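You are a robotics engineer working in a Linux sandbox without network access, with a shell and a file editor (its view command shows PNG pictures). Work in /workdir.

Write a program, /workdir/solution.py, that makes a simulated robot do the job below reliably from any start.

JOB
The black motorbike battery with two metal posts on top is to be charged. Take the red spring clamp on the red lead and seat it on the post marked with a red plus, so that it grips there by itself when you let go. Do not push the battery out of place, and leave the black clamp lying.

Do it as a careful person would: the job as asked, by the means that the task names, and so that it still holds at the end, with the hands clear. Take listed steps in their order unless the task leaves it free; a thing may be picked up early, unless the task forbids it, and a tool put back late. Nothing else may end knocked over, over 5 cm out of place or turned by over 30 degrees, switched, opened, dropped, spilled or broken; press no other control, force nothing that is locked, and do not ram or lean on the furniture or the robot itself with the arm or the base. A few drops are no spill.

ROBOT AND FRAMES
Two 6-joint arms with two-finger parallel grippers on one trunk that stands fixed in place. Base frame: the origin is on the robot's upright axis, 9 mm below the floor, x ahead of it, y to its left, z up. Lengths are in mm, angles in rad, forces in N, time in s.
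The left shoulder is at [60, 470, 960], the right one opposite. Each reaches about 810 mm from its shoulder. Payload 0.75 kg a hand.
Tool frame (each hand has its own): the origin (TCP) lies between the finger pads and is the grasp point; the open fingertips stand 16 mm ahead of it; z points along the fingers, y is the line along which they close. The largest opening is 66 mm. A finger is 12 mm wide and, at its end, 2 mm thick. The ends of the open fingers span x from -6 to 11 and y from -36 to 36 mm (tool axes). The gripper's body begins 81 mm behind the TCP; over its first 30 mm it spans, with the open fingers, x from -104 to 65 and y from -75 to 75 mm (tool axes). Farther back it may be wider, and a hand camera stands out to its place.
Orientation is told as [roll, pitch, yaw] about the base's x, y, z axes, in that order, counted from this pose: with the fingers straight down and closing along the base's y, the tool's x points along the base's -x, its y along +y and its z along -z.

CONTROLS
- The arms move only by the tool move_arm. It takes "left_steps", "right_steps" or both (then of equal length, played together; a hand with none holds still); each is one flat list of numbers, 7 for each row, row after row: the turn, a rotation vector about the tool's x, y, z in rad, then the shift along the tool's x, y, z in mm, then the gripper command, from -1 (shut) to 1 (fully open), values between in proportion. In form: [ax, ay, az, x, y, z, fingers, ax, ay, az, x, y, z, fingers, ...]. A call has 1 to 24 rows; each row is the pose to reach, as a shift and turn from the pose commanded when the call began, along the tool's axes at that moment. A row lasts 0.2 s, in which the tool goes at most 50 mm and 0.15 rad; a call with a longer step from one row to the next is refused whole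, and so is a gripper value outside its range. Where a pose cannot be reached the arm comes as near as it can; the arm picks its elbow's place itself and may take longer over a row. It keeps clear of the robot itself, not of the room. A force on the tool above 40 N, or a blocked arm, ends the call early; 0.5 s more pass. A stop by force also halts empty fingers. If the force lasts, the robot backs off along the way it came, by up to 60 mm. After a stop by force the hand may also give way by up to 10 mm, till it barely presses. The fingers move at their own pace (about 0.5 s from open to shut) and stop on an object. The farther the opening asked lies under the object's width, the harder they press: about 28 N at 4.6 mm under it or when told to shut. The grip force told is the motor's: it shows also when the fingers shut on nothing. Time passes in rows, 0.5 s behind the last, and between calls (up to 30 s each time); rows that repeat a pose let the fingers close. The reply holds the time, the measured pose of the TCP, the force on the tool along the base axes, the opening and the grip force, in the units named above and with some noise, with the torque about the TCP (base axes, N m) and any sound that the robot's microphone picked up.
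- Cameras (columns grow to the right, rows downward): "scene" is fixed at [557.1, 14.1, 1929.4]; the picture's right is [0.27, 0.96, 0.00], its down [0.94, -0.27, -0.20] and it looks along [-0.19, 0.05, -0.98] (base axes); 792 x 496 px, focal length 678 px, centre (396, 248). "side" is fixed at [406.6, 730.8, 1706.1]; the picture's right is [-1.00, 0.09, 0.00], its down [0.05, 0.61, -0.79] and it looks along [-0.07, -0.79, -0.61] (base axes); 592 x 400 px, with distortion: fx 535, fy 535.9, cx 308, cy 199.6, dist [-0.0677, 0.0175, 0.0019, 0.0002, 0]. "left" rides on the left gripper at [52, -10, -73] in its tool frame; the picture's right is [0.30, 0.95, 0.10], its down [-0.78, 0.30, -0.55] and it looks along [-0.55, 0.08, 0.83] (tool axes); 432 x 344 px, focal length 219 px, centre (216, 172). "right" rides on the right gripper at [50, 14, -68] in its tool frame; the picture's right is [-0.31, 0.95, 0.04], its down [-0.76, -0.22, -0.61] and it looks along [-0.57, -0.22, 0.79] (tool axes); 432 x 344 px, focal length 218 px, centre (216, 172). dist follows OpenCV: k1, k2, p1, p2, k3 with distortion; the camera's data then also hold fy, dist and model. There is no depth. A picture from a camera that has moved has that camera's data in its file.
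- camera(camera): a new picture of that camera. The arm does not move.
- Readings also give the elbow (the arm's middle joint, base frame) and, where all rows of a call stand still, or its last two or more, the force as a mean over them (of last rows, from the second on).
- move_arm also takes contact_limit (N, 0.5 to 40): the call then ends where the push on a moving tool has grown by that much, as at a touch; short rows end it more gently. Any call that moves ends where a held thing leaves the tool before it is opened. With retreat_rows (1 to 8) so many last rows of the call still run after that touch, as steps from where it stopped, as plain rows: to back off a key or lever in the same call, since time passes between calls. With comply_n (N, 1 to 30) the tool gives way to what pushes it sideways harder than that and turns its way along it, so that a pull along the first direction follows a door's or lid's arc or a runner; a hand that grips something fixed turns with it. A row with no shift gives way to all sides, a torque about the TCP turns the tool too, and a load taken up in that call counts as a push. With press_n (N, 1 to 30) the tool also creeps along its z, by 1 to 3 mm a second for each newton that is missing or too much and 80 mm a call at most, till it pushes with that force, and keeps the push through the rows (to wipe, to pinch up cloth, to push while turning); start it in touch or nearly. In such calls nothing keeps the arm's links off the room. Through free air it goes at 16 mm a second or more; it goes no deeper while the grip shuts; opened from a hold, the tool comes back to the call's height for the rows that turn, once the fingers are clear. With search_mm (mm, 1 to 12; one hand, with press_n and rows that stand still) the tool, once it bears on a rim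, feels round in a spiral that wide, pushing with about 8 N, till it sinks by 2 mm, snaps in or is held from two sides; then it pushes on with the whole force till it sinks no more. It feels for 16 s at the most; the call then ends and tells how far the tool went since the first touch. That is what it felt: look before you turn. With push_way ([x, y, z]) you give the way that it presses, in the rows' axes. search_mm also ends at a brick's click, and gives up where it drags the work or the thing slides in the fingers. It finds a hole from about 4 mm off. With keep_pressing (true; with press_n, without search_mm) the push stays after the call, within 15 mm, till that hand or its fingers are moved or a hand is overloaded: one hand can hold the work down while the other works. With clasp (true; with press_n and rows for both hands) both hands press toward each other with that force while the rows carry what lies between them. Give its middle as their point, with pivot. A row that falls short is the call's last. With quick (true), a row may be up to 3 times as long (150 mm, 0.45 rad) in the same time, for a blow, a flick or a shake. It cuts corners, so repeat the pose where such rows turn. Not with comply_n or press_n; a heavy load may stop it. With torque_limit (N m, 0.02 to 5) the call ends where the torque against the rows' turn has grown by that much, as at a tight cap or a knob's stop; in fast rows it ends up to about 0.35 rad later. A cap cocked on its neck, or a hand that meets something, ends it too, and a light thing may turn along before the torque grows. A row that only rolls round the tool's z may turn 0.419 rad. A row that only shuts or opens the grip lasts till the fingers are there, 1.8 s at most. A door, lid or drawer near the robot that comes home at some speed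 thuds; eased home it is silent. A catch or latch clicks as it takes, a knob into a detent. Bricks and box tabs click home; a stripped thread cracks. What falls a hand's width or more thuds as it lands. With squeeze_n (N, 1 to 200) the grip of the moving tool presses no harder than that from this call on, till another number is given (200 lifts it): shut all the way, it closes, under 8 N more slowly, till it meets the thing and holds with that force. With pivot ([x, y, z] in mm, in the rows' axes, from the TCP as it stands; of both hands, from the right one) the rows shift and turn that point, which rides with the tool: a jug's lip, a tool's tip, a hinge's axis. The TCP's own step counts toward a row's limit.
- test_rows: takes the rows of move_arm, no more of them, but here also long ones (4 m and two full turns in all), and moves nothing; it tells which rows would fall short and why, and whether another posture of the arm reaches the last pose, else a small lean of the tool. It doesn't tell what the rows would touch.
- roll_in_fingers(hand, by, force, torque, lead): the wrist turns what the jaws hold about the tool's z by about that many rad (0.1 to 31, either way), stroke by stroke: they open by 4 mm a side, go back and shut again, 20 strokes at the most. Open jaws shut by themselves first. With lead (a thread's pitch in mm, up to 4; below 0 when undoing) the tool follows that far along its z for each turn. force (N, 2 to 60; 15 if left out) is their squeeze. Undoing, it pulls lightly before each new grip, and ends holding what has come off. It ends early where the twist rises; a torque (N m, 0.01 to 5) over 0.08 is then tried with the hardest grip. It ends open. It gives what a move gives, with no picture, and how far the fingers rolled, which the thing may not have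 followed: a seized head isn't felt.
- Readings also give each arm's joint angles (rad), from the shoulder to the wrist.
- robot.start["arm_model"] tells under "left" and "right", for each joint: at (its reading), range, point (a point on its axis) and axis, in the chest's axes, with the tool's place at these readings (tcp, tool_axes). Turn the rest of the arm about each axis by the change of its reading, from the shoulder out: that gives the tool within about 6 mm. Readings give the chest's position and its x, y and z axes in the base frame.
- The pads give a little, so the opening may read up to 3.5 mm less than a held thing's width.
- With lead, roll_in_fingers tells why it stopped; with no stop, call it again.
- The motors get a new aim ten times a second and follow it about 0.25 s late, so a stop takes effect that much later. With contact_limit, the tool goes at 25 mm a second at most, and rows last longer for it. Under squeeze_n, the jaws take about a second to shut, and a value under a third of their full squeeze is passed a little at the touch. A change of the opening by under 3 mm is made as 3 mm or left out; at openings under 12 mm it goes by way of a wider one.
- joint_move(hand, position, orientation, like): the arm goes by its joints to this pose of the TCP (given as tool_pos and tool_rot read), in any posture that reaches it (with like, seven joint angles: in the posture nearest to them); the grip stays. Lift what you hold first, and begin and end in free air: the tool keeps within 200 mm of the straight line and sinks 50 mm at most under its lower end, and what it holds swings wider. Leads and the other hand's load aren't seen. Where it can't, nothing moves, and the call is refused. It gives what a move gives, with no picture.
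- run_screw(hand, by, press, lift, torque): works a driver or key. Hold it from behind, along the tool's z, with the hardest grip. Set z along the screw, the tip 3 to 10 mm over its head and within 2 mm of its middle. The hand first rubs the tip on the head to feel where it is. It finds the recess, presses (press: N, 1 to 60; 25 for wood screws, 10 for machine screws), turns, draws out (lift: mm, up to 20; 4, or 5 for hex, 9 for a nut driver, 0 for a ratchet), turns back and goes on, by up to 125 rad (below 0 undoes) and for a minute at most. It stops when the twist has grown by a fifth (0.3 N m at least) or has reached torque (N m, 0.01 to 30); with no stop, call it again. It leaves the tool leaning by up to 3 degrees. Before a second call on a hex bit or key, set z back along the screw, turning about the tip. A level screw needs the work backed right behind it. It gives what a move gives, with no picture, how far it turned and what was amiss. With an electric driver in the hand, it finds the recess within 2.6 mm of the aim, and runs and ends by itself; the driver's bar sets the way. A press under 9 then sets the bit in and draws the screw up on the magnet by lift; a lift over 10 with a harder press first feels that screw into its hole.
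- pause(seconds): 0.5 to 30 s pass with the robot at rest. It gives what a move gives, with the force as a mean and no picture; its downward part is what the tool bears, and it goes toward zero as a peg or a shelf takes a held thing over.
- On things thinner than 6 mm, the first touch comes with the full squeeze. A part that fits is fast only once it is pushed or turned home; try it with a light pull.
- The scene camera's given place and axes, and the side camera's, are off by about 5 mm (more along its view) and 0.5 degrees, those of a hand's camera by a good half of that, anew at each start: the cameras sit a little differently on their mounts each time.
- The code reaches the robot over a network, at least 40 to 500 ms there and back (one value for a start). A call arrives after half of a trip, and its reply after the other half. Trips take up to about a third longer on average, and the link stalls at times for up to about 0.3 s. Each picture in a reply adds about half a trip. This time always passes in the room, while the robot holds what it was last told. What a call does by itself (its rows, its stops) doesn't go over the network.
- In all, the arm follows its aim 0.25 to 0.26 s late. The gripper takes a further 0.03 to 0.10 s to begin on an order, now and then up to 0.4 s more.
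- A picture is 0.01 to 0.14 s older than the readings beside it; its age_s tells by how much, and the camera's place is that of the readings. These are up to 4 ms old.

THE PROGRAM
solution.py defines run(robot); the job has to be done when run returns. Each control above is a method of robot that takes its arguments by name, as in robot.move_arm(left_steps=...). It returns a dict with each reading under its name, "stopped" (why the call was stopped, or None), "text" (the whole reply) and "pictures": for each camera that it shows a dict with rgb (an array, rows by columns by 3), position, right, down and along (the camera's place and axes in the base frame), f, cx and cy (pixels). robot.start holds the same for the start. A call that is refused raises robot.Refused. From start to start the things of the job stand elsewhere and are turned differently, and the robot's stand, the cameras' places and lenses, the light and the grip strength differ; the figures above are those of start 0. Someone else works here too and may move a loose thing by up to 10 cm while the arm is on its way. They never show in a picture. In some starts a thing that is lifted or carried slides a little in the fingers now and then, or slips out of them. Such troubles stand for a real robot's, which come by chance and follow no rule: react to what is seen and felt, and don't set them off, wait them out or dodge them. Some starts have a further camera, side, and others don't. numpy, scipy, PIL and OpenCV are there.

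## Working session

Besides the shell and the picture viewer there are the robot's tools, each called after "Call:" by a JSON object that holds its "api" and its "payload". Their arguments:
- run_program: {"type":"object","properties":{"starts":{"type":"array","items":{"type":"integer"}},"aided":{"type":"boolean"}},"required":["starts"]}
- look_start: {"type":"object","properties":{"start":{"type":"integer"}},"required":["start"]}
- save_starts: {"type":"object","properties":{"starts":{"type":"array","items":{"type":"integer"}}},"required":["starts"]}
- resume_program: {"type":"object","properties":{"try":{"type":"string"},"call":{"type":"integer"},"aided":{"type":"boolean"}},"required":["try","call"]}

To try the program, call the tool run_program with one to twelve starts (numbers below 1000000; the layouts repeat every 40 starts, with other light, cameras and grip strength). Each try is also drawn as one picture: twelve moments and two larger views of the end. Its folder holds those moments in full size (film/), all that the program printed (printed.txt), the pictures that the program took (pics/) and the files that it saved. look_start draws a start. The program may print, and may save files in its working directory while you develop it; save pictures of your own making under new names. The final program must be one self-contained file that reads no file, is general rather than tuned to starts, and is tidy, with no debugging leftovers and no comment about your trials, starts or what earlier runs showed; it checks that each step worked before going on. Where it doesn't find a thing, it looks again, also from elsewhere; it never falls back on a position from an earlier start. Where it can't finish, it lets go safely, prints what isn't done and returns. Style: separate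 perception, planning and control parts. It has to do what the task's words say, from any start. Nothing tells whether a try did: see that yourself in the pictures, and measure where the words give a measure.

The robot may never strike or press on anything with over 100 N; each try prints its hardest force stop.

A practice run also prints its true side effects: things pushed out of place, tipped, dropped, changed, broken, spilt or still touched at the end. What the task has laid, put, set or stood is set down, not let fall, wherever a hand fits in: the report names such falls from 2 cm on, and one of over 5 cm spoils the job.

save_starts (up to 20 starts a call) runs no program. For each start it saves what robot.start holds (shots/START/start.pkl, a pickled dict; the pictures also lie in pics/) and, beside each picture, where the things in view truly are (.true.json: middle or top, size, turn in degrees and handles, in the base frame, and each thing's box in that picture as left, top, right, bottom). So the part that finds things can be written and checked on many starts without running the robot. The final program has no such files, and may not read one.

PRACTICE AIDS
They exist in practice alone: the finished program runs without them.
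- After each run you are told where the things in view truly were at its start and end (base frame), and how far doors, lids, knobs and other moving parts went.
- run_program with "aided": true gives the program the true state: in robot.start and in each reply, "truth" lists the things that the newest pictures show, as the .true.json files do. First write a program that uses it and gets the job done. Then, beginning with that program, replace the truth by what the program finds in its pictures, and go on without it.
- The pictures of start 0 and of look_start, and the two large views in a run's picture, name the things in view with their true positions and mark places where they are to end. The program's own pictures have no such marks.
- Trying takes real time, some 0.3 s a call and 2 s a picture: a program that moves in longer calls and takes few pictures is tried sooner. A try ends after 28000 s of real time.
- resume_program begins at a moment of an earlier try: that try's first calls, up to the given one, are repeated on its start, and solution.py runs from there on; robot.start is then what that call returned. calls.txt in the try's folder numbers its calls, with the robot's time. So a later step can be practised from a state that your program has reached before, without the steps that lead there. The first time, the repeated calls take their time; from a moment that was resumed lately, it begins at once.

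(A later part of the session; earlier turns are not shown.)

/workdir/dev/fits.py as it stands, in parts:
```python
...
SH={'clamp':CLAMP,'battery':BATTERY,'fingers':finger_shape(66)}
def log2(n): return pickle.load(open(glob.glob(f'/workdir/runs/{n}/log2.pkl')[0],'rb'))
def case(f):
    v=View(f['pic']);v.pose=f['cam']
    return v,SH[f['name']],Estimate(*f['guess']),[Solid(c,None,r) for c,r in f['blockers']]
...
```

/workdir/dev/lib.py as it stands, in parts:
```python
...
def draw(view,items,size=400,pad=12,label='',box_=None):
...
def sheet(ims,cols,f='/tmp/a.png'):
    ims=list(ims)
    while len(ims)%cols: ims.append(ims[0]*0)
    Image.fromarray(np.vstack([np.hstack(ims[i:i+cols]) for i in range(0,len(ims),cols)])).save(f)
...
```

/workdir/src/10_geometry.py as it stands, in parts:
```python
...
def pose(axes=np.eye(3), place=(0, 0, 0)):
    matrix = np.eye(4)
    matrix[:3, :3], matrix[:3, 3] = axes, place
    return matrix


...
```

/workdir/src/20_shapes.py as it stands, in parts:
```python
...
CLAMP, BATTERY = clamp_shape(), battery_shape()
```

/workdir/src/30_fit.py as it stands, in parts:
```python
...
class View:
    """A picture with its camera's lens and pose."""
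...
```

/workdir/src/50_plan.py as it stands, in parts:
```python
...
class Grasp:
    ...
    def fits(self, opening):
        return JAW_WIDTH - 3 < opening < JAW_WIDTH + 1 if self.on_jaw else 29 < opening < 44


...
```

```bash
cd /workdir && cat src/50_plan.py src/70_control.py
```

```text
# ==================================================================================================
# Planning
# ==================================================================================================


class Kinematics:
    """One arm: waist, shoulder, elbow, forearm roll, wrist bend and hand roll, all zero with the
    arm stretched out ahead. The limits keep the wrist bent, away from its singular posture."""
    AXES = (Z, Y, Y, X, Y, X)
    LOWEST = np.array([-2.9, -3.0, 0.2, -2.9, 0.3, -2.95])
    HIGHEST = np.array([2.9, -0.2, 2.8, 2.9, 2.15, 2.95])

    def __init__(self, start, side):
        model = start['arm_model'][side]
        points = np.array([*model['point'], model['tcp']]) + start['chest position']
        self.shoulder = points[1]
        self.upper, self.fore, self.palm = norm(np.diff(points[1::2], axis=0))

    def chain(self, joints):
        """The tool's pose, and each joint's axis and place."""
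        turned, place = np.eye(3), self.shoulder
        axes, places = [], []
        for axis, angle, link in zip(self.AXES, joints, (0, self.upper, self.fore, 0, 0, self.palm)):
            axes.append(turned @ axis)
            places.append(place)
            turned = turned @ turn(axis * angle)
            place = place + turned[:, 0] * link
        return pose(turned @ turn(Y * np.pi / 2), place), np.array(axes), np.array(places)

    def tool(self, joints):
        return self.chain(joints)[0]

    def jacobian(self, joints):
        tool, axes, places = self.chain(joints)
        return np.hstack([np.cross(axes, tool[:3, 3] - places), axes]).T

    def joints(self, tool):
        """The joint angles for a tool pose; out of reach, the elbow comes out straight."""
        wrist = tool[:3, 3] - self.palm * tool[:3, 2] - self.shoulder
        upper, fore = self.upper, self.fore
        elbow = np.arccos(np.clip((wrist @ wrist - upper**2 - fore**2) / (2 * upper * fore), -1, 1))
        lift = (-np.arcsin(unit(wrist)[2])
                - np.arctan2(fore * np.sin(elbow), upper + fore * np.cos(elbow)))
        forearm = turn(Z * heading(wrist)) @ turn(Y * (lift + elbow))
        hand = forearm.T @ tool[:3, :3] @ turn(-Y * np.pi / 2)
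        return np.array([heading(wrist), lift, elbow, np.arctan2(hand[1, 0], -hand[2, 0]),
                         np.arccos(np.clip(hand[0, 0], -1, 1)), np.arctan2(hand[0, 1], hand[0, 2])])

    def strain(self, tool):
        """A cost that grows as elbow or wrist straighten; infinite out of reach."""
        joints = self.joints(tool)
        if np.any((joints < self.LOWEST) | (joints > self.HIGHEST)):
            return np.inf
        return 6 * max(0, 0.9 - joints[2]) ** 2 + 8 * max(0, 0.6 - joints[4]) ** 2

    def drawn_in(self, tool, elbow=0.5):
        """The pose, shifted level towards the shoulder if the elbow would be straighter than this."""
        wrist = tool[:3, 3] - self.palm * tool[:3, 2] - self.shoulder
        reach = (self.upper + self.fore) * np.cos(elbow / 2)
        excess = norm(wrist[:2]) - np.sqrt(max(reach**2 - wrist[2] ** 2, 0))
        return shifted(tool, -max(excess, 0) * unit(wrist * (1, 1, 0)))

    def aloft(self, waist=0.0, radius=240.0):
        """A pose with the fingers pointing down, well above the work."""
        return pose(turn(Z * waist), self.shoulder) @ pose(FINGERS_DOWN, (radius, 0, 215))


@lru_cache
def hand_points(opening):
    """Points on the hand's surface, in the tool frame: fingers, rail, camera, bracket and wrist."""
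    def span(low, high):
        return np.linspace(low, high, 2 + int(abs(high - low) // 15))
    finger = finger_shape(opening)[0].corners
    half = np.vstack([np.linspace(finger[:4], finger[4:], 7).reshape(-1, 3),
                      grid(span(-25, 26), span(opening / 2, opening / 2 + 30), [-70]),
                      grid(span(-34, 34), span(0, 35), (-81, -108)),
                      grid(span(-27, 27), [55], (-81, -108)),
                      grid(span(-20, 20), [75], (-81, -95, -108)),
                      grid(span(40, 66), span(0, 28), (-63, -85)),
                      grid(span(-112, -35), span(0, 23), (-82, -135)),
                      grid(span(-32, 32), span(0, 34), span(-125, -215))])
    return np.vstack([half, half * (1, -1, 1)])


def clearance(points, obstacles):
    return min(obstacle.distance(points).min() for obstacle in obstacles)


def crowding(tool, opening, obstacles):
    """A cost that grows as the hand nears an obstacle; infinite where they might touch."""
    room = clearance(moved(tool, hand_points(opening)), obstacles)
    return 0.01 * max(0, 18 - room) ** 2 if room > 5 else np.inf


def cheapest(options):
    """The (cost, choice) pair of least cost."""
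    return min(options, key=lambda option: option[0], default=(np.inf, None))


def route(kinematics, start, goal, points, obstacles):
    """Joint postures from start to goal, the shoulder raised as the carried points need it."""
    @lru_cache
    def risk(begin, end):
        rooms = [clearance(moved(kinematics.tool(joints), points), obstacles)
                 for joints in np.linspace(begin, end, 20)]
        return 0.1 * norm(np.subtract(end, begin)) * np.mean(np.maximum(45 - np.array(rooms), 0) ** 2)

    options = []
    for first, last in grid(*[(0, 0.1, 0.2, 0.32, 0.5)] * 2):
        stops = [start, start - first * np.eye(6)[1], goal - last * np.eye(6)[1], goal]
        risks = [risk(tuple(begin), tuple(end)) for begin, end in zip(stops, stops[1:])]
        options.append((first + last + sum(risks), stops[1:]))
    return cheapest(options)[1]


@dataclass(frozen=True)
class Grasp:
    """A pinch across the clamp's jaw or handles. The fingers come from the clamp's x side, point
    towards its jaw by tilt, and lean about its length."""
    on_jaw: bool
    tilt: float
    lean: float = 0.0

    @property
    def opening(self):
        return 42.0 if self.on_jaw else 60.0

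    @property
    def pose(self):
        """The tool's pose in the clamp's frame."""
        axes = turn(Z * self.lean) @ turn(-Y * self.tilt) @ np.array([-Z, -Y, -X]).T
        underside, along = (-JAW_THICKNESS / 2, 9.5 - 13 * self.tilt) if self.on_jaw else (-7, 52)
        height = underside + 1 + abs(np.sin(self.lean)) * self.opening / 2
        return pose(axes, np.array([height, height * np.tan(self.lean), along]) - axes @ FINGERTIP)

    def fits(self, opening):
        return JAW_WIDTH - 3 < opening < JAW_WIDTH + 1 if self.on_jaw else 29 < opening < 44


def pick_up_options(kinematics, clamp, obstacles, on_jaw, tilt):
    for lean in np.linspace(-0.4, 0.4, 9):
        grasp = Grasp(on_jaw, tilt, lean)
        tool = clamp @ grasp.pose
        cost = kinematics.strain(tool) + (10 if on_jaw else 30) * lean**2
        if cost < np.inf:
            yield cost + crowding(tool, grasp.opening, obstacles), grasp


def on_post(battery, yaw, height=0.0):
    """The pose of the clamp standing upright on the plus post, or this far above it."""
    return battery @ pose(turn(Z * yaw), POST_TOP + Z * height)


def plan_seat(kinematics, held, battery):
    """The cost and yaw of the best way to stand a clamp, held at this pose, on the post."""
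    obstacles = placed([part for part in BATTERY if part.distance(POST_TOP) > 2], battery)
    options = []
    for yaw in np.arange(72) * np.pi / 36:
        tool = on_post(battery, yaw) @ inverse(held)
        cost = 2 * kinematics.strain(tool)
        if cost < np.inf:
            bend = kinematics.joints(tool)[4]
            options.append((cost + crowding(tool, JAW_WIDTH, obstacles) + 0.1 * bend, yaw))
    return cheapest(options)


def plan_direct(kinematics, clamp, battery):
    """The cost and grasp for one arm to pick the clamp up by its jaw and seat it."""
    options = []
    for tilt in np.linspace(0, 0.45, 7):
        cost, grasp = cheapest(pick_up_options(kinematics, clamp, placed(BATTERY, battery), True, tilt))
        if cost < np.inf:
            cost += plan_seat(kinematics, inverse(Grasp(True, tilt).pose), battery)[0]
            options.append((cost + 2 * (tilt - 0.3) ** 2, grasp))
    return cheapest(options)


# ==================================================================================================
# Control
# ==================================================================================================


class Setback(Exception):
    """A step did not work out."""


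class Arm:
    """Moves one arm. Its joints are soft and stick, so exact poses are always entered from the
    same side, with the command set off by what the readings show to be missing."""
    STIFFNESS = np.array([150, 145, 300, 50, 50, 20]) * 1000.0  # N mm / rad
    STICKING = np.array([0.012, 0.045, 0.025, 0.015, 0.015, 0.015])

    def __init__(self, robot, side):
        self.robot, self.side = robot, side
        self.kinematics = Kinematics(robot.start, side)
        self.readings = robot.start
        self.command = self.tool
        self.fingers = 1.0
        self.offset = np.zeros(6)
        self.heard = ''
        self.camera = HandCamera(robot, self)

    @property
    def tool(self):
        axes = Rotation.from_euler('xyz', self.readings[self.side + '_tool_rot']).as_matrix()
        return pose(axes @ FINGERS_DOWN, self.readings[self.side + '_tool_pos'])

    @property
    def opening(self):
        return self.readings[self.side + '_finger_gap']

    @property
    def force(self):
        latest = self.readings[self.side + '_force']
        return np.array(self.readings.get(self.side + '_mean force', latest))

    def play(self, tools):
        """Command one pose a row."""
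        for first in range(0, len(tools), 24):
            batch = tools[first:first + 24]
            steps = [inverse(self.command) @ tool for tool in batch]
            rows = np.ravel([[*turn_vector(step), *step[:3, 3], self.fingers] for step in steps])
            try:
                self.readings = self.robot.move_arm(**{self.side + '_steps': rows.tolist()})
            except self.robot.Refused as refusal:
                raise Setback(f'the {self.side} arm refused a move: {refusal}') from refusal
            self.heard += str(self.readings.get('heard', ''))
            self.command = batch[-1]
            lag = inverse(self.command) @ self.tool
            if self.readings['stopped'] or norm(lag[:3, 3]) > 120 or norm(turn_vector(lag)) > 0.4:
                self.command = self.tool
                raise Setback(f"the {self.side} arm: {self.readings['stopped'] or 'fell short'}")

    def glide(self, *postures, pace=25.0, rest=1):
        """Go through joint postures, at most pace mm a row, and rest for some rows."""
        here, path = self.kinematics.joints(self.command), []
        for there in postures:
            rates = np.array([self.kinematics.jacobian(joints) @ (there - here)
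                              for joints in np.linspace(here, there, 5)])
            rows = max(norm(rates[:, :3]).max() / pace, norm(rates[:, 3:]).max() / 0.1)
            path.extend(np.linspace(here, there, int(rows) + 2)[1:])
            here = there
        self.play([self.kinematics.tool(joints) for joints in path + [here] * rest])

    def posture(self, tool):
        joints = self.kinematics.joints(tool)
        if np.any((joints < Kinematics.LOWEST - 0.1) | (joints > Kinematics.HIGHEST + 0.04)):
            raise Setback(f'the {self.side} arm cannot reach there')
        return joints

    def settle(self, tool, tolerance):
        """Come down on a pose, again and again until the readings are within tolerance of it."""
        goal = self.posture(tool)
        upward = np.linalg.solve(self.kinematics.jacobian(goal), np.append(Z, 0 * Z))
        run_up = 12 * upward + np.where(upward > -1e-9, 1, -1) * self.STICKING
        for _ in range(4):
            aim = goal + self.offset
            self.glide(aim + run_up, aim + run_up, aim, pace=10)
            missing = goal - self.kinematics.joints(self.tool)
            self.offset = np.clip(self.offset + missing, -0.06, 0.06)
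            if norm(self.tool[:3, 3] - tool[:3, 3]) < tolerance:
                break

    def press(self, tool, force):
        """From settled just above a pose, bear on what is there with about this force."""
        goal = self.posture(tool)
        give = force @ self.kinematics.jacobian(goal)[:3] / self.STIFFNESS
        self.glide(goal + self.offset + give, pace=4, rest=3)

    def set_opening(self, opening):
        self.fingers = 2 * opening / FULL_OPENING - 1
        self.play([self.command] * 4)
```

```bash
cd /workdir && cat src/90_job.py; cat dev/tail.py; cat dev/fits.py; cat dev/lib.py
```

```text
# ==================================================================================================
# The job
# ==================================================================================================


class Job:
    ATTEMPTS = 3

    def __init__(self, robot):
        self.robot = robot
        self.arms = [Arm(robot, side) for side in ('left', 'right')]
        self.battery = self.clamp = None
        self.held = {}

    # ---- Getting about ----

    def obstacles(self, arm):
        found = [Solid(moved(other.tool, hand_points(FULL_OPENING)))
                 for other in self.arms if other is not arm]
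        if self.battery is not None:
            bench = box((4000, 4000, 1000), self.battery[:3, 3] - Z * (BATTERY_HEIGHT + 500))
            found += [Solid(bench), *placed(BATTERY, self.battery)]
        return found

    def travel(self, arm, tool):
        points = hand_points(FULL_OPENING)
        if arm in self.held:
            points = np.vstack([points, *[moved(self.held[arm].pose, part.corners) for part in CLAMP]])
        start = arm.kinematics.joints(arm.command)
        arm.glide(*route(arm.kinematics, start, arm.posture(tool), points, self.obstacles(arm)))

    def park(self):
        for arm in self.arms:
            if norm(arm.tool[:3, 3] - arm.kinematics.aloft()[:3, 3]) > 40:
                self.travel(arm, arm.kinematics.aloft())

    # ---- Looking ----

    def fixed_views(self):
        return (take_view(self.robot, camera) for camera in ('scene', 'side')
                if camera in self.robot.start['pictures'])

    def survey(self):
        self.park()
        middle = np.add(self.robot.start['chest position'], (450, 0, 40))
        battery = clamp = None
        for view in self.fixed_views():
            battery = battery or find_battery(view, middle, 850)
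            if battery:
                clamp = find_clamp(view, battery.pose[:3, 3] + Z * (9 - BATTERY_HEIGHT), 600)
            if clamp:
                self.battery, self.clamp = battery.pose, clamp.pose
                return
        raise Setback('not found')

    # ---- Steps ----

    def pick_up(self, arm, grasp):
        self.travel(arm, arm.kinematics.drawn_in(shifted(self.clamp @ grasp.pose, Z * 150)))
        view, tool, fingers = arm.camera.look()
        found = find_clamp(view, self.clamp[:3, 3], 180, fingers)
        if not found:
            raise Setback('the clamp is not where it was')
        track = Track(CLAMP, found, tool)
        arm.set_opening(grasp.opening)
        for height, tolerance in ((70, 20), (25, 2), (0, 3), (0, 2), (0, 2)):
            target = shifted(track.pose @ grasp.pose, Z * height)
            arm.settle(arm.kinematics.drawn_in(target) if height > 50 else target, tolerance)
            view, tool, fingers = arm.camera.look()
            if quality(view, CLAMP, track.update(view, tool, fingers), fingers) < CONVINCING:
                raise Setback('lost sight of the clamp')
            miss = moved(inverse(track.pose) @ tool, FINGERTIP) - moved(grasp.pose, FINGERTIP)
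            print('miss', miss)
            if np.all(np.abs(miss) < (2.5, 4, 1.5)):
                break
        arm.set_opening(0)
        self.held[arm] = track.estimate.placed(inverse(tool))
        self.look_at_held(arm, 2.0, 0.05 + abs(grasp.lean) / 2)
        if not grasp.fits(arm.opening):
            raise Setback('the fingers did not close on the clamp as meant')

    def look_at_held(self, arm, shift=1.0, angle=0.03):
        view, tool, fingers = arm.camera.look()
        if arm.opening < JAW_WIDTH / 2:
            raise Setback('the clamp slipped out')
        guess = self.held[arm].placed(tool).loosened(shift, angle, tool)
        clamp = fit_pose(view, CLAMP, guess, fingers)
        self.held[arm] = clamp.placed(inverse(tool))
        print('held tip', moved(inverse(self.held[arm].pose), FINGERTIP), turn_vector(inverse(self.held[arm].pose) @ inverse(Grasp(True, 0).pose)), quality(view, CLAMP, clamp, fingers))
        return view, tool, fingers + placed(CLAMP, clamp.pose)

    def seat(self, arm):
        kinematics = arm.kinematics
        self.travel(arm, kinematics.drawn_in(shifted(arm.tool, Z * 170)))
        self.look_at_held(arm, 3, 0.08)
        cost, yaw = plan_seat(kinematics, self.held[arm].pose, self.battery)
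        print('seat cost', cost, yaw)
        if cost == np.inf:
            raise Setback('the post cannot be reached with this hold')

        def over_post(battery, height, short=0.0, nod=0.0):
            clamp = on_post(battery, yaw, height) @ pose(turn(-Y * nod), X * short)
            return clamp @ inverse(self.held[arm].pose)

        self.travel(arm, kinematics.drawn_in(over_post(self.battery, 75, 70 - 35 * np.cos(yaw), 0.55)))
        view, tool, blockers = self.look_at_held(arm, 3, 0.08)
        found = find_battery(view, self.battery[:3, 3], 180, 0.06, blockers)
        if not found:
            raise Setback('the battery is not where it was')
        track = Track(BATTERY, found, tool)
        for stage, tolerance in (((40, 30, 0.28), 20), ((22, 5, 0.05), 6), ((10,), 2)):
            arm.settle(kinematics.drawn_in(over_post(track.pose, *stage), 0.3), tolerance)
            track.update(*self.look_at_held(arm))
        for off in OFFSETS:
            for _ in range(4):
                arm.settle(over_post(track.pose, 5) @ pose(place=off), 0.8)
                track.update(*self.look_at_held(arm))
                miss = (inverse(on_post(track.pose, yaw)) @ track.tool @ self.held[arm].pose)[:3, 3]
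                print('seat miss', miss)
                miss = (inverse(on_post(track.pose, yaw)) @ track.tool @ pose(place=-np.array(off)) @ self.held[arm].pose)[:3, 3]
                if norm(miss[:2]) < 1.0:
                    break
            contact, down = over_post(track.pose, 0) @ pose(place=off), -track.pose[:3, 2]
            arm.heard = ''
            force = 0
            while 'snap' not in arm.heard and force < 35 and norm(arm.force) < 33:
                force += np.clip(0.7 * (35 - norm(arm.force)), 1, 6)
                arm.press(contact, down * force)
            print('RESULT', off, force, arm.force, arm.heard)
            arm.camera.look()
            arm.press(contact, 0 * down)
            if 'snap' in arm.heard:
                return
        raise Setback('the clamp did not snap on')

    def let_go(self, arm):
        arm.set_opening(FULL_OPENING)
        self.held.pop(arm, None)
        back = shifted(arm.tool, -70 * arm.tool[:3, 2] + 20 * Z)
        arm.glide(arm.kinematics.joints(arm.kinematics.drawn_in(back)), pace=10)

    def attempt(self):
        self.survey()
        plans = [(arm, *plan_direct(arm.kinematics, self.clamp, self.battery)) for arm in self.arms]
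        print([(a.side, c, g) for a, c, g in plans])
        cost, (arm, grasp) = cheapest((cost, (arm, grasp)) for arm, cost, grasp in plans)
        if cost == np.inf:
            raise Setback('no plan')
        self.pick_up(arm, grasp)
        self.seat(arm)
        self.let_go(arm)
        self.park()

    def run(self):
        for _ in range(self.ATTEMPTS):
            try:
                self.attempt()
                print('done')
                return
            except Setback as setback:
                print('Setback:', setback)
                for arm in list(self.held):
                    self.let_go(arm)


OFFSETS = [(0, 0, 0)] * 2


def run(robot):
    Job(robot).run()


# ---------------------------------------------------------------- development only
import pickle, time, traceback
np.set_printoptions(precision=2, suppress=True, linewidth=200)
_run, _fit = run, fit_pose
FITS = []
def fit_pose(view, shape, guess, blockers=()):
    e = _fit(view, shape, guess, blockers)
    name = 'clamp' if shape is CLAMP else 'battery' if shape is BATTERY else 'fingers'
    d = inverse(guess.pose) @ e.pose
    FITS.append(dict(n=len(LOG) - 1, pic=view.pic, cam=view.pose.copy(), name=name, guess=(guess.pose, guess.covariance), pose=e.pose, cov=e.covariance, support=list(e.support.values()),
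                     blockers=[(b.corners, b.rounding) for b in blockers]))
    print(f'      fit{len(FITS) - 1}', name, e.pose[:3, 3].round(1), 'd', d[:3, 3].round(1), (turn_vector(d) * 57.3).round(1), 'S', np.array(list(e.support.values())))
    return e
_vinit = View.__init__
def _vi(self, picture):
    _vinit(self, picture); self.pic = picture
View.__init__ = _vi
LOG = []
class Proxy:
    def __init__(s, robot):
        s.r = robot; s.start = robot.start; s.Refused = robot.Refused; LOG.append(('start', robot.start))
    def move_arm(s, **kw):
        r = s.r.move_arm(**kw); LOG.append(('move', r)); h = 'left' if 'left_steps' in kw else 'right'
        who = [f.name for f in traceback.extract_stack()][-5:-2]
        print(len(LOG) - 1, h[0], '>'.join(w for w in who if w != 'glide'), r['clock'], r[h + '_tool_pos'], 'e,w', round(r[h + '_joint angles'][3] - .197, 2), r[h + '_joint angles'][5], 'F', r.get(h + '_mean force', r[h + '_force']), 'gap', r[h + '_finger_gap'], r['stopped'] or '', r.get('heard', ''))
        return r
    def camera(s, **kw):
        r = s.r.camera(**kw); LOG.append(('cam', r))
        print(len(LOG) - 1, 'cam', kw['camera'], *[(t['centre'], t['yaw'], t['tilt']) for t in r.get('truth', []) if t['name'] in ('charging clamp', 'motorbike battery') and (t['name'][0] == 'm' or t['centre'][2] > 915)])
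        return r
    def __getattr__(s, k): return getattr(s.r, k)
def run(robot):
    try: _run(Proxy(robot))
    finally:
        print('cpu', time.process_time())
        pickle.dump((LOG, FITS), open('log2.pkl', 'wb'))
exec(open('/workdir/dev/lib.py').read())
SH={'clamp':CLAMP,'battery':BATTERY,'fingers':finger_shape(66)}
def log2(n): return pickle.load(open(glob.glob(f'/workdir/runs/{n}/log2.pkl')[0],'rb'))
def case(f):
    v=View(f['pic']);v.pose=f['cam']
    return v,SH[f['name']],Estimate(*f['guess']),[Solid(c,None,r) for c,r in f['blockers']]
if __name__=='__main__':
    L,F=log2(sys.argv[1]);sel=eval(sys.argv[2]) if len(sys.argv)>2 else range(len(F))
    by={}
    for k in sel:
        if k<len(F) and F[k]['name']!='fingers': by.setdefault(id(F[k]['pic']),[]).append(k)
    ims=[]
    for ks in by.values():
        v=case(F[ks[0]])[0]
        ims.append(draw(v,[(SH[F[k]['name']],F[k]['pose'],case(F[k])[3]) for k in ks],int(sys.argv[3]) if len(sys.argv)>3 else 360,label=f"{F[ks[0]]['n']} fit{ks}"))
    sheet(ims[:30],5)
import glob,pickle,sys,json,time
for _f in sorted(glob.glob('/workdir/src/[0-9]*.py')): exec(compile(open(_f).read(),_f,'exec'))
from PIL import Image
np.set_printoptions(precision=2,suppress=True,linewidth=200)
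def TP(r,h): return pose(Rotation.from_euler('xyz', r[h + '_tool_rot']).as_matrix() @ FINGERS_DOWN, r[h + '_tool_pos'])
def shot(s): return pickle.load(open(f'/workdir/shots/{s}/start.pkl','rb'))
def log(n): return pickle.load(open(glob.glob(f'/workdir/runs/{n}*/log.pkl' if '_' not in n else f'/workdir/runs/{n}/log.pkl')[0],'rb'))
def pics(n,cam):
    out={};last={}
    for i,(t,r) in enumerate(log(n)):
        last={**last,**r}
        if cam in r.get('pictures',{}): out[i]=(r['pictures'][cam],last)
    return out
def draw(view,items,size=400,pad=12,label='',box_=None):
    ols=[Outline(view,*it) for it in items]
    P=np.vstack([o.pixels for o in ols])
    if len(P)==0: P=np.array([[0,0],view.size])
    c=(P.min(0)+P.max(0))/2;r=(P.max(0)-P.min(0)).max()/2+pad
    if box_ is not None: c,r=np.array(box_[:2]),box_[2]
    k=size/2/r
    M=np.array([[k,0,size/2-k*c[0]],[0,k,size/2-k*c[1]]])
    im=cv2.warpAffine(((view.rgb/255)**.8*255).astype('u1'),M,(size,size),flags=cv2.INTER_CUBIC)
    for o in ols:
        if not len(o.pixels): continue
        off,f=o.measure(view,1.5)
        for p,g in zip(o.pixels,f&(abs(off)<1)):
            q=(M@[*p,1]*16).astype(int);cv2.circle(im,(int(q[0]),int(q[1])),18,(0,255,0) if g else (255,0,255),-1,cv2.LINE_AA,4)
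    cv2.putText(im,label,(2,12),0,.42,(255,255,0),1,cv2.LINE_AA)
    return im
def sheet(ims,cols,f='/tmp/a.png'):
    ims=list(ims)
    while len(ims)%cols: ims.append(ims[0]*0)
    Image.fromarray(np.vstack([np.hstack(ims[i:i+cols]) for i in range(0,len(ims),cols)])).save(f)
def calibrate(make,p0,sig,cases,iters=6,search=True):
    """cases: (view, guess, blockers, extra). Shared shape parameters, one pose a picture."""
    p=np.array(p0,float);sig=np.array(sig,float)
    W=[fit_pose(v,make(p,x),g,b).pose for v,g,b,x in cases]
    for it in range(iters):
        reach=max(1.5,4-it*.5)
        H=np.diag(1/sig**2);G=-(p-p0)/sig**2;keep=[];res=[]
        for (v,g,b,x),w in zip(cases,W):
            o=Outline(v,make(p,x),w,b);off,f=o.measure(v,reach);wt=f/(1+(off/(.3*reach))**2)
            A=np.einsum('pi,pij->pj',o.normals,o.motion);B=[]
            for k in range(len(p)):
                d=sig[k]*1e-3;q=p.copy();q[k]+=d;o2=Outline(v,make(q,x),w,b)
                D=o2.pixels[None]-o.pixels[:,None];j=norm(D).argmin(1);D=D[np.arange(len(j)),j]
                wt=wt*(norm(D)<.05);B.append((D*o.normals).sum(1)/d)
            B=np.array(B).T;Pi=np.linalg.inv(g.covariance);c=inverse(g.pose)@w
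            Haa=Pi+(A.T*wt)@A;Hab=(A.T*wt)@B;ga=A.T@(wt*off)-Pi@np.r_[c[:3,3],turn_vector(c)]
            H+=(B.T*wt)@B-Hab.T@np.linalg.solve(Haa,Hab);G=G+B.T@(wt*off)-Hab.T@np.linalg.solve(Haa,ga)
            keep.append((Haa,Hab,ga));res.append(np.where(f,abs(off),9))
        dp=np.linalg.solve(H,G);p=p+dp
        W=[nudged(w,np.linalg.solve(Haa,ga-Hab@dp)) for w,(Haa,Hab,ga) in zip(W,keep)]
    res=np.concatenate(res)
    print('params',p.round(3).tolist(),'\n +-',np.sqrt(np.diag(np.linalg.inv(H))).round(3).tolist(),'median res',np.median(res).round(2),'inl',(res<1).mean().round(2))
    return p,W
```

```bash
cd /workdir && cut -c1-210 runs/015_start2/printed.txt | head -150
```

```text
      fit0 fingers [ 294.7  203.9 1163.4] d [-1.8  2.6  0.1] [-0.5 -0.   0.1] S [0.9]
      fit1 fingers [ 301.1 -466.3 1151.5] d [-1.   3.7  5.3] [ 0.4  0.2 -0.1] S [0.89]
1 l park>travel 4.2 [302.8, 471.5, 1171.7] e,w 1.32 1.951 F [12.68, -0.9, 11.9] gap 66.1  
2 cam scene ([487.0, 5.0, 954.0], -174.0, 0)
      fit2 battery [ 476.1   10.1 1011.8] d [ 1.5 -0.3 11.7] [-0.2 -0.6 -1.4] S [1.   0.72 1.   1.  ]
      fit3 clamp [365.3 145.5 901.2] d [ 0.6 -0.4  1.7] [-0.4 -0.5 -0.3] S [0.86 0.88]
      fit4 clamp [474.9 144.9 901.3] d [ 0.4 -0.2 -1.4] [ 0.7 -0.3  0.2] S [0.29 0.29]
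      fit5 clamp [382.7 108.2 901.6] d [0.9 0.9 1.5] [-0.7  0.6 -0.1] S [0.21 0.17]
[('left', np.float64(0.08300945275305427), Grasp(on_jaw=True, tilt=np.float64(0.22499999999999998), lean=np.float64(0.0))), ('right', inf, None)]
3 l pick_up>travel 11.7 [379.6, 147.8, 1058.7] e,w 0.64 1.998 F [-20.02, 17.46, -12.37] gap 66.1  
4 cam left ([487.0, 5.0, 954.0], -174.0, 0)
      fit6 clamp [369.7 128.4 903.2] d [ 2.1 -0.4  1.8] [-0.8 -1.4 -2.8] S [0.91 0.92]
      fit7 clamp [481.9 115.4 893.2] d [-8.4 -4.5 -4.2] [-5.  -0.6 -1.4] S [0.44 0.26]
5 l attempt>pick_up>set_opening 13.7 [379.6, 147.7, 1058.7] e,w 0.64 1.998 F [-11.95, 11.17, -5.81] gap 41.9  
6 l pick_up>settle 16.7 [385.0, 129.3, 985.3] e,w 0.85 1.738 F [4.0, -2.5, 6.6] gap 41.9  
7 cam left ([487.0, 5.0, 954.0], -174.0, 0)
      fit8 clamp [371.3 132.3 900.5] d [-2.3 -4.1  1.8] [ 0.8  0.5 -0.8] S [1.   0.94]
miss [78.05  8.13 -7.37]
8 l pick_up>settle 19.3 [385.7, 132.6, 931.2] e,w 1.0 1.58 F [4.2, -2.1, 5.8] gap 41.9  
9 cam left ([487.0, 5.0, 954.0], -174.0, 0)
      fit9 clamp [372.5 135.9 899.2] d [-1.  -3.7  1.3] [ 0.6  0.5 -0.9] S [0.98 0.94]
miss [25.44  5.51 -3.31]
10 l pick_up>settle 21.9 [387.2, 136.6, 905.4] e,w 1.09 1.471 F [4.1, -1.3, 5.6] gap 41.9  
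11 cam left ([487.0, 5.0, 954.0], -174.0, 0)
      fit10 clamp [373.6 137.6 899.4] d [ 0.5 -1.6  1.1] [ 0.2  0.4 -0.4] S [0.95 0.93]
miss [-0.15  1.61 -0.57]
12 l attempt>pick_up>set_opening 23.8 [387.1, 136.2, 905.1] e,w 1.09 1.471 F [10.09, -6.81, 11.03] gap 21.2  
13 cam left ([487.0, 5.0, 954.0], -174.0, 0)
      fit11 clamp [374.1 135.2 896.8] d [-2.5  1.7  0.8] [1.8 2.1 0.3] S [0.82 0.76]
held tip [-5.81  0.13  5.03] [-0.04 -0.26  0.  ] 0.7870403111739745
14 l seat>travel 28.3 [385.7, 137.1, 1077.3] e,w 0.52 2.025 F [-16.6, 12.4, -8.9] gap 21.1  
15 cam left ([419.0, 140.0, 1064.0], -88.0, 96) ([487.0, 5.0, 954.0], -174.0, 0)
      fit12 clamp [ 372.9  136.4 1068.7] d [ 0.  -0.3  0.1] [-1.  -1.8  0.7] S [0.8  0.72]
held tip [-5.68  0.37  5.11] [-0.02 -0.23 -0.01] 0.7286458333333333
seat cost 0.11257098001670982 4.886921905584122
16 l seat>travel 33.7 [410.2, 66.1, 1103.6] e,w 1.15 0.998 F [17.55, -13.51, 6.32] gap 21.1  
17 cam left ([417.0, 41.0, 1114.0], -165.0, 39) ([487.0, 5.0, 954.0], -174.0, 0)
      fit13 clamp [ 408.8   66.4 1089.2] d [ 2.   1.1 -0. ] [ 0.9 -1.4 -0.3] S [0.82 0.75]
held tip [-7.55 -0.63  5.32] [-0.04 -0.21 -0.  ] 0.753015350877193
      fit14 battery [ 485.3    3.1 1019.8] d [  6.8 -11.5   8. ] [ 2.8 -1.8 -1.1] S [0.6  0.82 1.   1.  ]
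      fit15 battery [ 538.5   16.7 1020.6] d [-8.8  9.8  8.8] [-3.7 -6.1 -3.1] S [0.37 0.17 0.08 0.68]
18 l seat>settle 37.6 [424.0, 34.1, 1087.1] e,w 1.4 0.62 F [2.7, -0.4, 6.8] gap 21.1  
19 cam left ([421.0, 12.0, 1105.0], -167.0, 18) ([487.0, 5.0, 954.0], -174.0, 0)
      fit16 clamp [ 424.1   29.6 1073.2] d [0.3 0.1 0. ] [-0.  -0.5  0.1] S [0.75 0.8 ]
held tip [-7.78 -0.67  5.37] [-0.04 -0.2  -0.01] 0.7359649122807017
      fit17 battery [ 492.9   11.3 1016.7] d [-8.6 -7.5 -2.5] [-0.8  0.7  2.3] S [0.35 0.84 0.97 1.  ]
20 l seat>settle 40.9 [438.1, 17.5, 1066.5] e,w 1.51 0.546 F [2.2, -1.5, 5.8] gap 21.1  
21 cam left ([430.0, -2.0, 1091.0], -164.0, 4) ([487.0, 5.0, 954.0], -174.0, 0)
      fit18 clamp [ 440.1   10.5 1054.4] d [ 0.1 -0.3  0. ] [-0.1 -0.6  2.2] S [0.86 0.74]
held tip [-7.83 -0.12  5.43] [-0.04 -0.19 -0.04] 0.7734229189996267
      fit19 battery [ 495.9   17.4 1011.9] d [-4.  -5.7 -4.5] [-0.6 -0.   1.9] S [0.54 0.79 0.88 1.  ]
22 l seat>settle 44.1 [440.4, 14.8, 1051.7] e,w 1.53 0.618 F [1.0, -0.6, 4.4] gap 21.1  
23 cam left ([431.0, -3.0, 1077.0], -166.0, 1) ([487.0, 5.0, 954.0], -174.0, 0)
      fit20 clamp [ 442.4    7.7 1039.6] d [ 0.4  0.  -0.1] [-0.3 -0.5  0.9] S [0.84 0.71]
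held tip [-8.18 -0.05  5.64] [-0.03 -0.18 -0.06] 0.7504199328107504
      fit21 battery [ 492.2   15.1 1013.1] d [4.1 1.5 1. ] [1.7 0.8 0.4] S [0.47 0.55 0.7  0.56]
24 l seat>settle 47.4 [438.6, 13.8, 1045.1] e,w 1.56 0.665 F [2.5, -2.6, 6.3] gap 21.1  
25 l seat>settle 50.4 [437.0, 13.8, 1046.1] e,w 1.57 0.661 F [2.1, -1.6, 5.6] gap 21.1  
26 cam left ([426.0, -3.0, 1073.0], -166.0, 3) ([487.0, 5.0, 954.0], -174.0, 0)
      fit22 clamp [ 438.9    6.4 1034.7] d [ 0.3  0.  -0.1] [ 0.  -0.1  0.1] S [0.86 0.62]
held tip [-8.43 -0.07  5.75] [-0.04 -0.18 -0.06] 0.7415080253826054
      fit23 battery [ 493.    16.6 1013.9] d [-1.1 -1.3  0.9] [0.  0.2 0.3] S [0.41 0.79 0.   0.  ]
seat miss [-0.26  1.26  4.51]
27 l seat>settle 53.8 [438.0, 14.2, 1047.3] e,w 1.56 0.661 F [1.2, -2.5, 6.1] gap 21.1  
28 l seat>settle 56.8 [438.7, 14.4, 1045.7] e,w 1.57 0.663 F [2.2, -1.0, 5.7] gap 21.1  
29 l seat>settle 59.8 [438.5, 14.5, 1047.3] e,w 1.56 0.656 F [1.4, -1.2, 5.7] gap 21.1  
30 cam left ([427.0, -3.0, 1074.0], -166.0, 2) ([487.0, 5.0, 954.0], -174.0, 0)
      fit24 clamp [ 439.9    6.7 1035.4] d [0.  0.1 0. ] [0.2 0.  0. ] S [0.88 0.66]
held tip [-8.47 -0.16  5.74] [-0.04 -0.18 -0.06] 0.7565322881672265
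      fit25 battery [ 492.7   16.2 1013.6] d [ 0.4  0.3 -0.4] [ 0. -0.  0.] S [0.23 0.82 0.   0.  ]
seat miss [-0.09 -0.15  5.57]
31 l seat>press 62.6 [438.8, 13.3, 1038.4] e,w 1.57 0.672 F [1.42, -0.18, 12.73] gap 21.1  
32 l seat>press 65.0 [438.8, 12.9, 1037.7] e,w 1.57 0.668 F [3.44, -0.89, 20.15] gap 21.1  
33 l seat>press 67.4 [439.1, 12.8, 1037.2] e,w 1.57 0.665 F [1.56, -0.55, 27.79] gap 21.1  
34 l seat>press 69.7 [439.2, 12.5, 1036.9] e,w 1.57 0.661 F [-5.01, 4.58, 33.79] gap 21.1  
RESULT (0, 0, 0) 23.012570769852683 [-5.01  4.58 33.79] 
35 cam left ([427.0, -6.0, 1065.0], -165.0, 2) ([487.0, 5.0, 954.0], -174.0, 0)
36 l seat>press 75.0 [437.9, 13.1, 1038.1] e,w 1.57 0.672 F [-0.3, -1.21, 3.02] gap 21.1  
37 l seat>settle 78.2 [437.6, 14.3, 1045.8] e,w 1.57 0.667 F [0.2, -0.9, 5.1] gap 21.1  
38 cam left ([426.0, -5.0, 1073.0], -166.0, 3) ([487.0, 5.0, 954.0], -174.0, 0)
      fit26 clamp [ 440.     7.1 1034.8] d [-0.1 -0.3  0.8] [-1.4 -2.9 -0. ] S [0.91 0.66]
held tip [-8.15  0.05  5.41] [-0.02 -0.13 -0.06] 0.7453256302521009
      fit27 battery [ 493.7   15.6 1013.1] d [-0.9  0.8 -0.5] [-0.1  0.2  0.1] S [0.23 0.77 0.   0.  ]
seat miss [1.27 0.31 5.68]
39 l seat>settle 81.5 [438.8, 14.3, 1045.2] e,w 1.58 0.712 F [2.3, -2.4, 6.6] gap 21.1  
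40 l seat>settle 84.5 [438.6, 13.7, 1044.3] e,w 1.58 0.714 F [2.7, -1.9, 6.3] gap 21.1  
41 cam left ([427.0, -4.0, 1073.0], -165.0, 2) ([487.0, 5.0, 954.0], -174.0, 0)
      fit28 clamp [ 441.2    5.  1034. ] d [-1.2 -0.3  0.2] [-0.4  0.6  0.1] S [0.96 0.68]
held tip [-7.03  0.36  5.13] [-0.01 -0.14 -0.06] 0.766310826656244
      fit29 battery [ 495.5   15.1 1015.1] d [-1.7  1.1  1.9] [ 0.1  0.2 -0.2] S [0.38 0.79 0.   0.  ]
seat miss [0.11 1.35 2.99]
42 l seat>settle 87.8 [440.4, 14.2, 1046.2] e,w 1.57 0.717 F [1.5, -2.6, 5.7] gap 21.1  
43 cam left ([429.0, -3.0, 1074.0], -166.0, 2) ([487.0, 5.0, 954.0], -174.0, 0)
      fit30 clamp [ 443.4    4.6 1036.1] d [-0.7 -0.1  0.2] [-0.2  0.6 -0.9] S [0.91 0.67]
held tip [-6.39  0.38  4.89] [-0.   -0.15 -0.05] 0.7502612330198537
      fit31 battery [ 495.4   12.8 1015.2] d [0.6 2.2 0. ] [ 0.1 -0.1 -0.3] S [0.23 0.74 0.   0.  ]
seat miss [ 0.51 -1.41  4.96]
44 l seat>settle 91.0 [438.2, 12.8, 1045.2] e,w 1.57 0.691 F [-0.1, -0.6, 4.4] gap 21.1  
45 l seat>settle 94.0 [440.5, 12.0, 1046.4] e,w 1.56 0.689 F [1.6, 0.1, 5.7] gap 21.1  
46 l seat>settle 97.0 [439.5, 13.5, 1046.8] e,w 1.57 0.693 F [0.4, -0.2, 4.2] gap 21.1  
47 l seat>settle 100.0 [438.5, 12.8, 1046.8] e,w 1.57 0.686 F [2.9, -1.0, 6.1] gap 21.1  
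48 cam left ([428.0, -5.0, 1075.0], -165.0, 1) ([487.0, 5.0, 954.0], -174.0, 0)
      fit32 clamp [ 441.7    3.7 1036.3] d [ 0.2  0.1 -0.2] [ 0.4  0.  -0.2] S [0.95 0.64]
held tip [-6.6   0.25  5.05] [-0.01 -0.15 -0.05] 0.7560265577119509
      fit33 battery [ 496.6   11.7 1013.4] d [-1.   1.1 -1.9] [ 0.  -0.1  0.1] S [0.49 0.67 0.   0.  ]
seat miss [1.67 1.37 6.83]
49 l seat>press 103.1 [439.1, 11.3, 1037.3] e,w 1.57 0.702 F [-6.42, 6.71, 14.07] gap 21.1  
50 l seat>press 105.5 [439.8, 11.0, 1036.7] e,w 1.57 0.696 F [-5.95, 8.49, 20.5] gap 21.1  
51 l seat>press 107.9 [440.0, 10.8, 1036.4] e,w 1.57 0.695 F [-6.6, 8.22, 29.93] gap 21.1  
52 l seat>press 109.7 [440.1, 10.8, 1036.3] e,w 1.57 0.693 F [-11.86, 12.93, 31.31] gap 21.1  
RESULT (0, 0, 0) 20.28745136189906 [-11.86  12.93  31.31] 
53 cam left ([428.0, -7.0, 1066.0], -165.0, 2) ([487.0, 5.0, 954.0], -174.0, 0)
54 l seat>press 114.6 [439.9, 11.0, 1037.0] e,w 1.57 0.703 F [-3.36, 1.57, 4.27] gap 21.1  
Setback: the clamp did not snap on
55 l run>let_go>set_opening 116.2 [440.5, 11.2, 1038.2] e,w 1.57 0.703 F [0.58, -0.52, 5.28] gap 65.9  thud
56 l run>let_go 118.6 [421.3, 74.6, 1052.1] e,w 1.78 0.775 F [13.5, -11.3, -4.0] gap 65.9  
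57 l park>travel 124.3 [353.5, 196.6, 1142.7] e,w 1.57 1.356 F [1.3, -2.3, -8.9] gap 65.9  
58 l park>travel 129.7 [302.6, 470.4, 1168.3] e,w 1.33 1.948 F [1.13, -1.07, -9.32] gap 65.9  
59 cam scene ([487.0, 5.0, 954.0], -174.0, 0)
      fit34 battery [ 476.1   10.1 1011.8] d [ 1.5 -0.3 11.7] [-0.2 -0.6 -1.4] S [1.   0.72 1.   1.  ]
      fit35 clamp [ 489.9 -203.6  900.9] d [0.2 1.2 1.5] [ 0.2 -0.1 -0.1] S [1.   0.92]
      fit36 clamp [494.6 -94.1 901.6] d [ 0.8  1.5 -0.9] [2.5 1.3 0.1] S [0.36 0.28]
      fit37 clamp [ 455.8 -180.5  901.9] d [ 1.1  0.3 -0.6] [ 0.2 -0.3  0.2] S [0.12 0.24]
[('left', inf, None), ('right', np.float64(0.32753606936745766), Grasp(on_jaw=True, tilt=np.float64(0.15), lean=np.float64(0.0)))]
60 r pick_up>travel 136.6 [463.7, -212.1, 1055.5] e,w 0.51 1.984 F [-22.85, -16.91, -12.75] gap 66.1  
61 cam right ([487.0, 5.0, 954.0], -174.0, 0)
      fit38 fingers [ 459.8 -211.8 1050.2] d [-1.   3.8  5.4] [ 0.4  0.  -0.1] S [0.81]
      fit39 clamp [ 494.8 -209.6  897.8] d [-3.   1.9  2.3] [ 2.   1.1 -0.1] S [1.   0.93]
      fit40 clamp [512.3 -98.8 891.6] d [-9.6  0.8 -4.1] [4.8 0.4 0.1] S [0.   0.23]
      fit41 clamp [ 657.3 -105.2  903.4] d [2.7 1.2 3. ] [-1.3  0.8  2.5] S [0.62 0.36]
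62 r attempt>pick_up>set_opening 138.7 [464.8, -211.3, 1056.1] e,w 0.5 1.988 F [-15.66, -12.42, -7.98] gap 41.9  
63 r pick_up>settle 141.9 [498.8, -195.0, 955.8] e,w 0.5 1.836 F [29.8, 21.4, 6.5] gap 41.9  
64 cam right ([487.0, 5.0, 954.0], -174.0, 0)
      fit42 clamp [ 496.7 -211.1  898.1] d [ 0.3  2.2 -1.1] [ 0.2 -0.8  0.7] S [0.76 0.89]
miss [51.12 -2.16 -1.53]
65 r pick_up>settle 144.5 [499.7, -197.9, 949.5] e,w 0.67 1.691 F [7.9, 6.5, 7.4] gap 41.9  
66 r pick_up>settle 147.1 [502.2, -197.9, 938.2] e,w 0.66 1.688 F [10.7, 7.2, 13.6] gap 41.6  
67 r pick_up>settle 149.9 [498.9, -198.4, 923.6] e,w 0.64 1.71 F [-7.8, -5.3, 1.0] gap 41.8  
68 r pick_up>settle 152.9 [498.6, -197.2, 928.9] e,w 0.65 1.707 F [6.4, 4.8, 5.8] gap 41.9  
69 cam right ([487.0, 5.0, 954.0], -174.0, 0)
      fit43 clamp [ 497.1 -212.2  895.8] d [-2.4  0.7 -0.9] [-0.2  1.4  1. ] S [0.81 0.87]
miss [26.11 -2.89 -0.42]
70 r pick_up>settle 155.5 [501.4, -200.4, 905.1] e,w 0.73 1.607 F [7.6, 3.5, 7.4] gap 41.8  
71 cam right ([487.0, 5.0, 954.0], -174.0, 0)
      fit44 clamp [ 498.5 -212.9  894.6] d [-1.1  1.5 -0.3] [-0.1  1.   0.3] S [0.85 0.78]
miss [ 2.93 -0.04 -0.94]
72 r pick_up>settle 158.7 [501.2, -198.8, 901.6] e,w 0.74 1.595 F [15.3, 11.4, 13.8] gap 41.6  
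73 cam right ([487.0, 5.0, 954.0], -174.0, 0)
      fit45 clamp [ 498.5 -212.8  894.6] d [-0.   0.   0.1] [0.  0.1 0.1] S [0.86 0.72]
miss [-0.12 -0.74  0.78]
```

```bash
cd /workdir && cat > dev/full.py <<'E'
exec(open('/workdir/dev/fits.py').read().split("if __name__")[0])
L,F=log2(sys.argv[1]);ns=eval(sys.argv[2]);size=int(sys.argv[3]) if len(sys.argv)>3 else 600
ims=[]
for n in ns:
    ks=[k for k,f in enumerate(F) if f['n']==n and f['name']!='fingers']
    if ks: v=case(F[ks[0]])[0]
    else: v=View(list(L[n][1]['pictures'].values())[0])
    items=[(SH[F[k]['name']],F[k]['pose'],case(F[k])[3]) for k in ks]
    if not items: items=[(CLAMP,pose(place=(1e4,0,0)),())]
    bx=eval(sys.argv[4]) if len(sys.argv)>4 else (*(v.size/2),v.size.max()/2)
    ims.append(draw(v,items,size,label=f"{n} fit{ks}",box_=bx))
sheet(ims,int(sys.argv[5]) if len(sys.argv)>5 else 3)
E
python dev/full.py 015_start2 "[17,19,21,23,26,35]" 620
```

```text
(no output)
```

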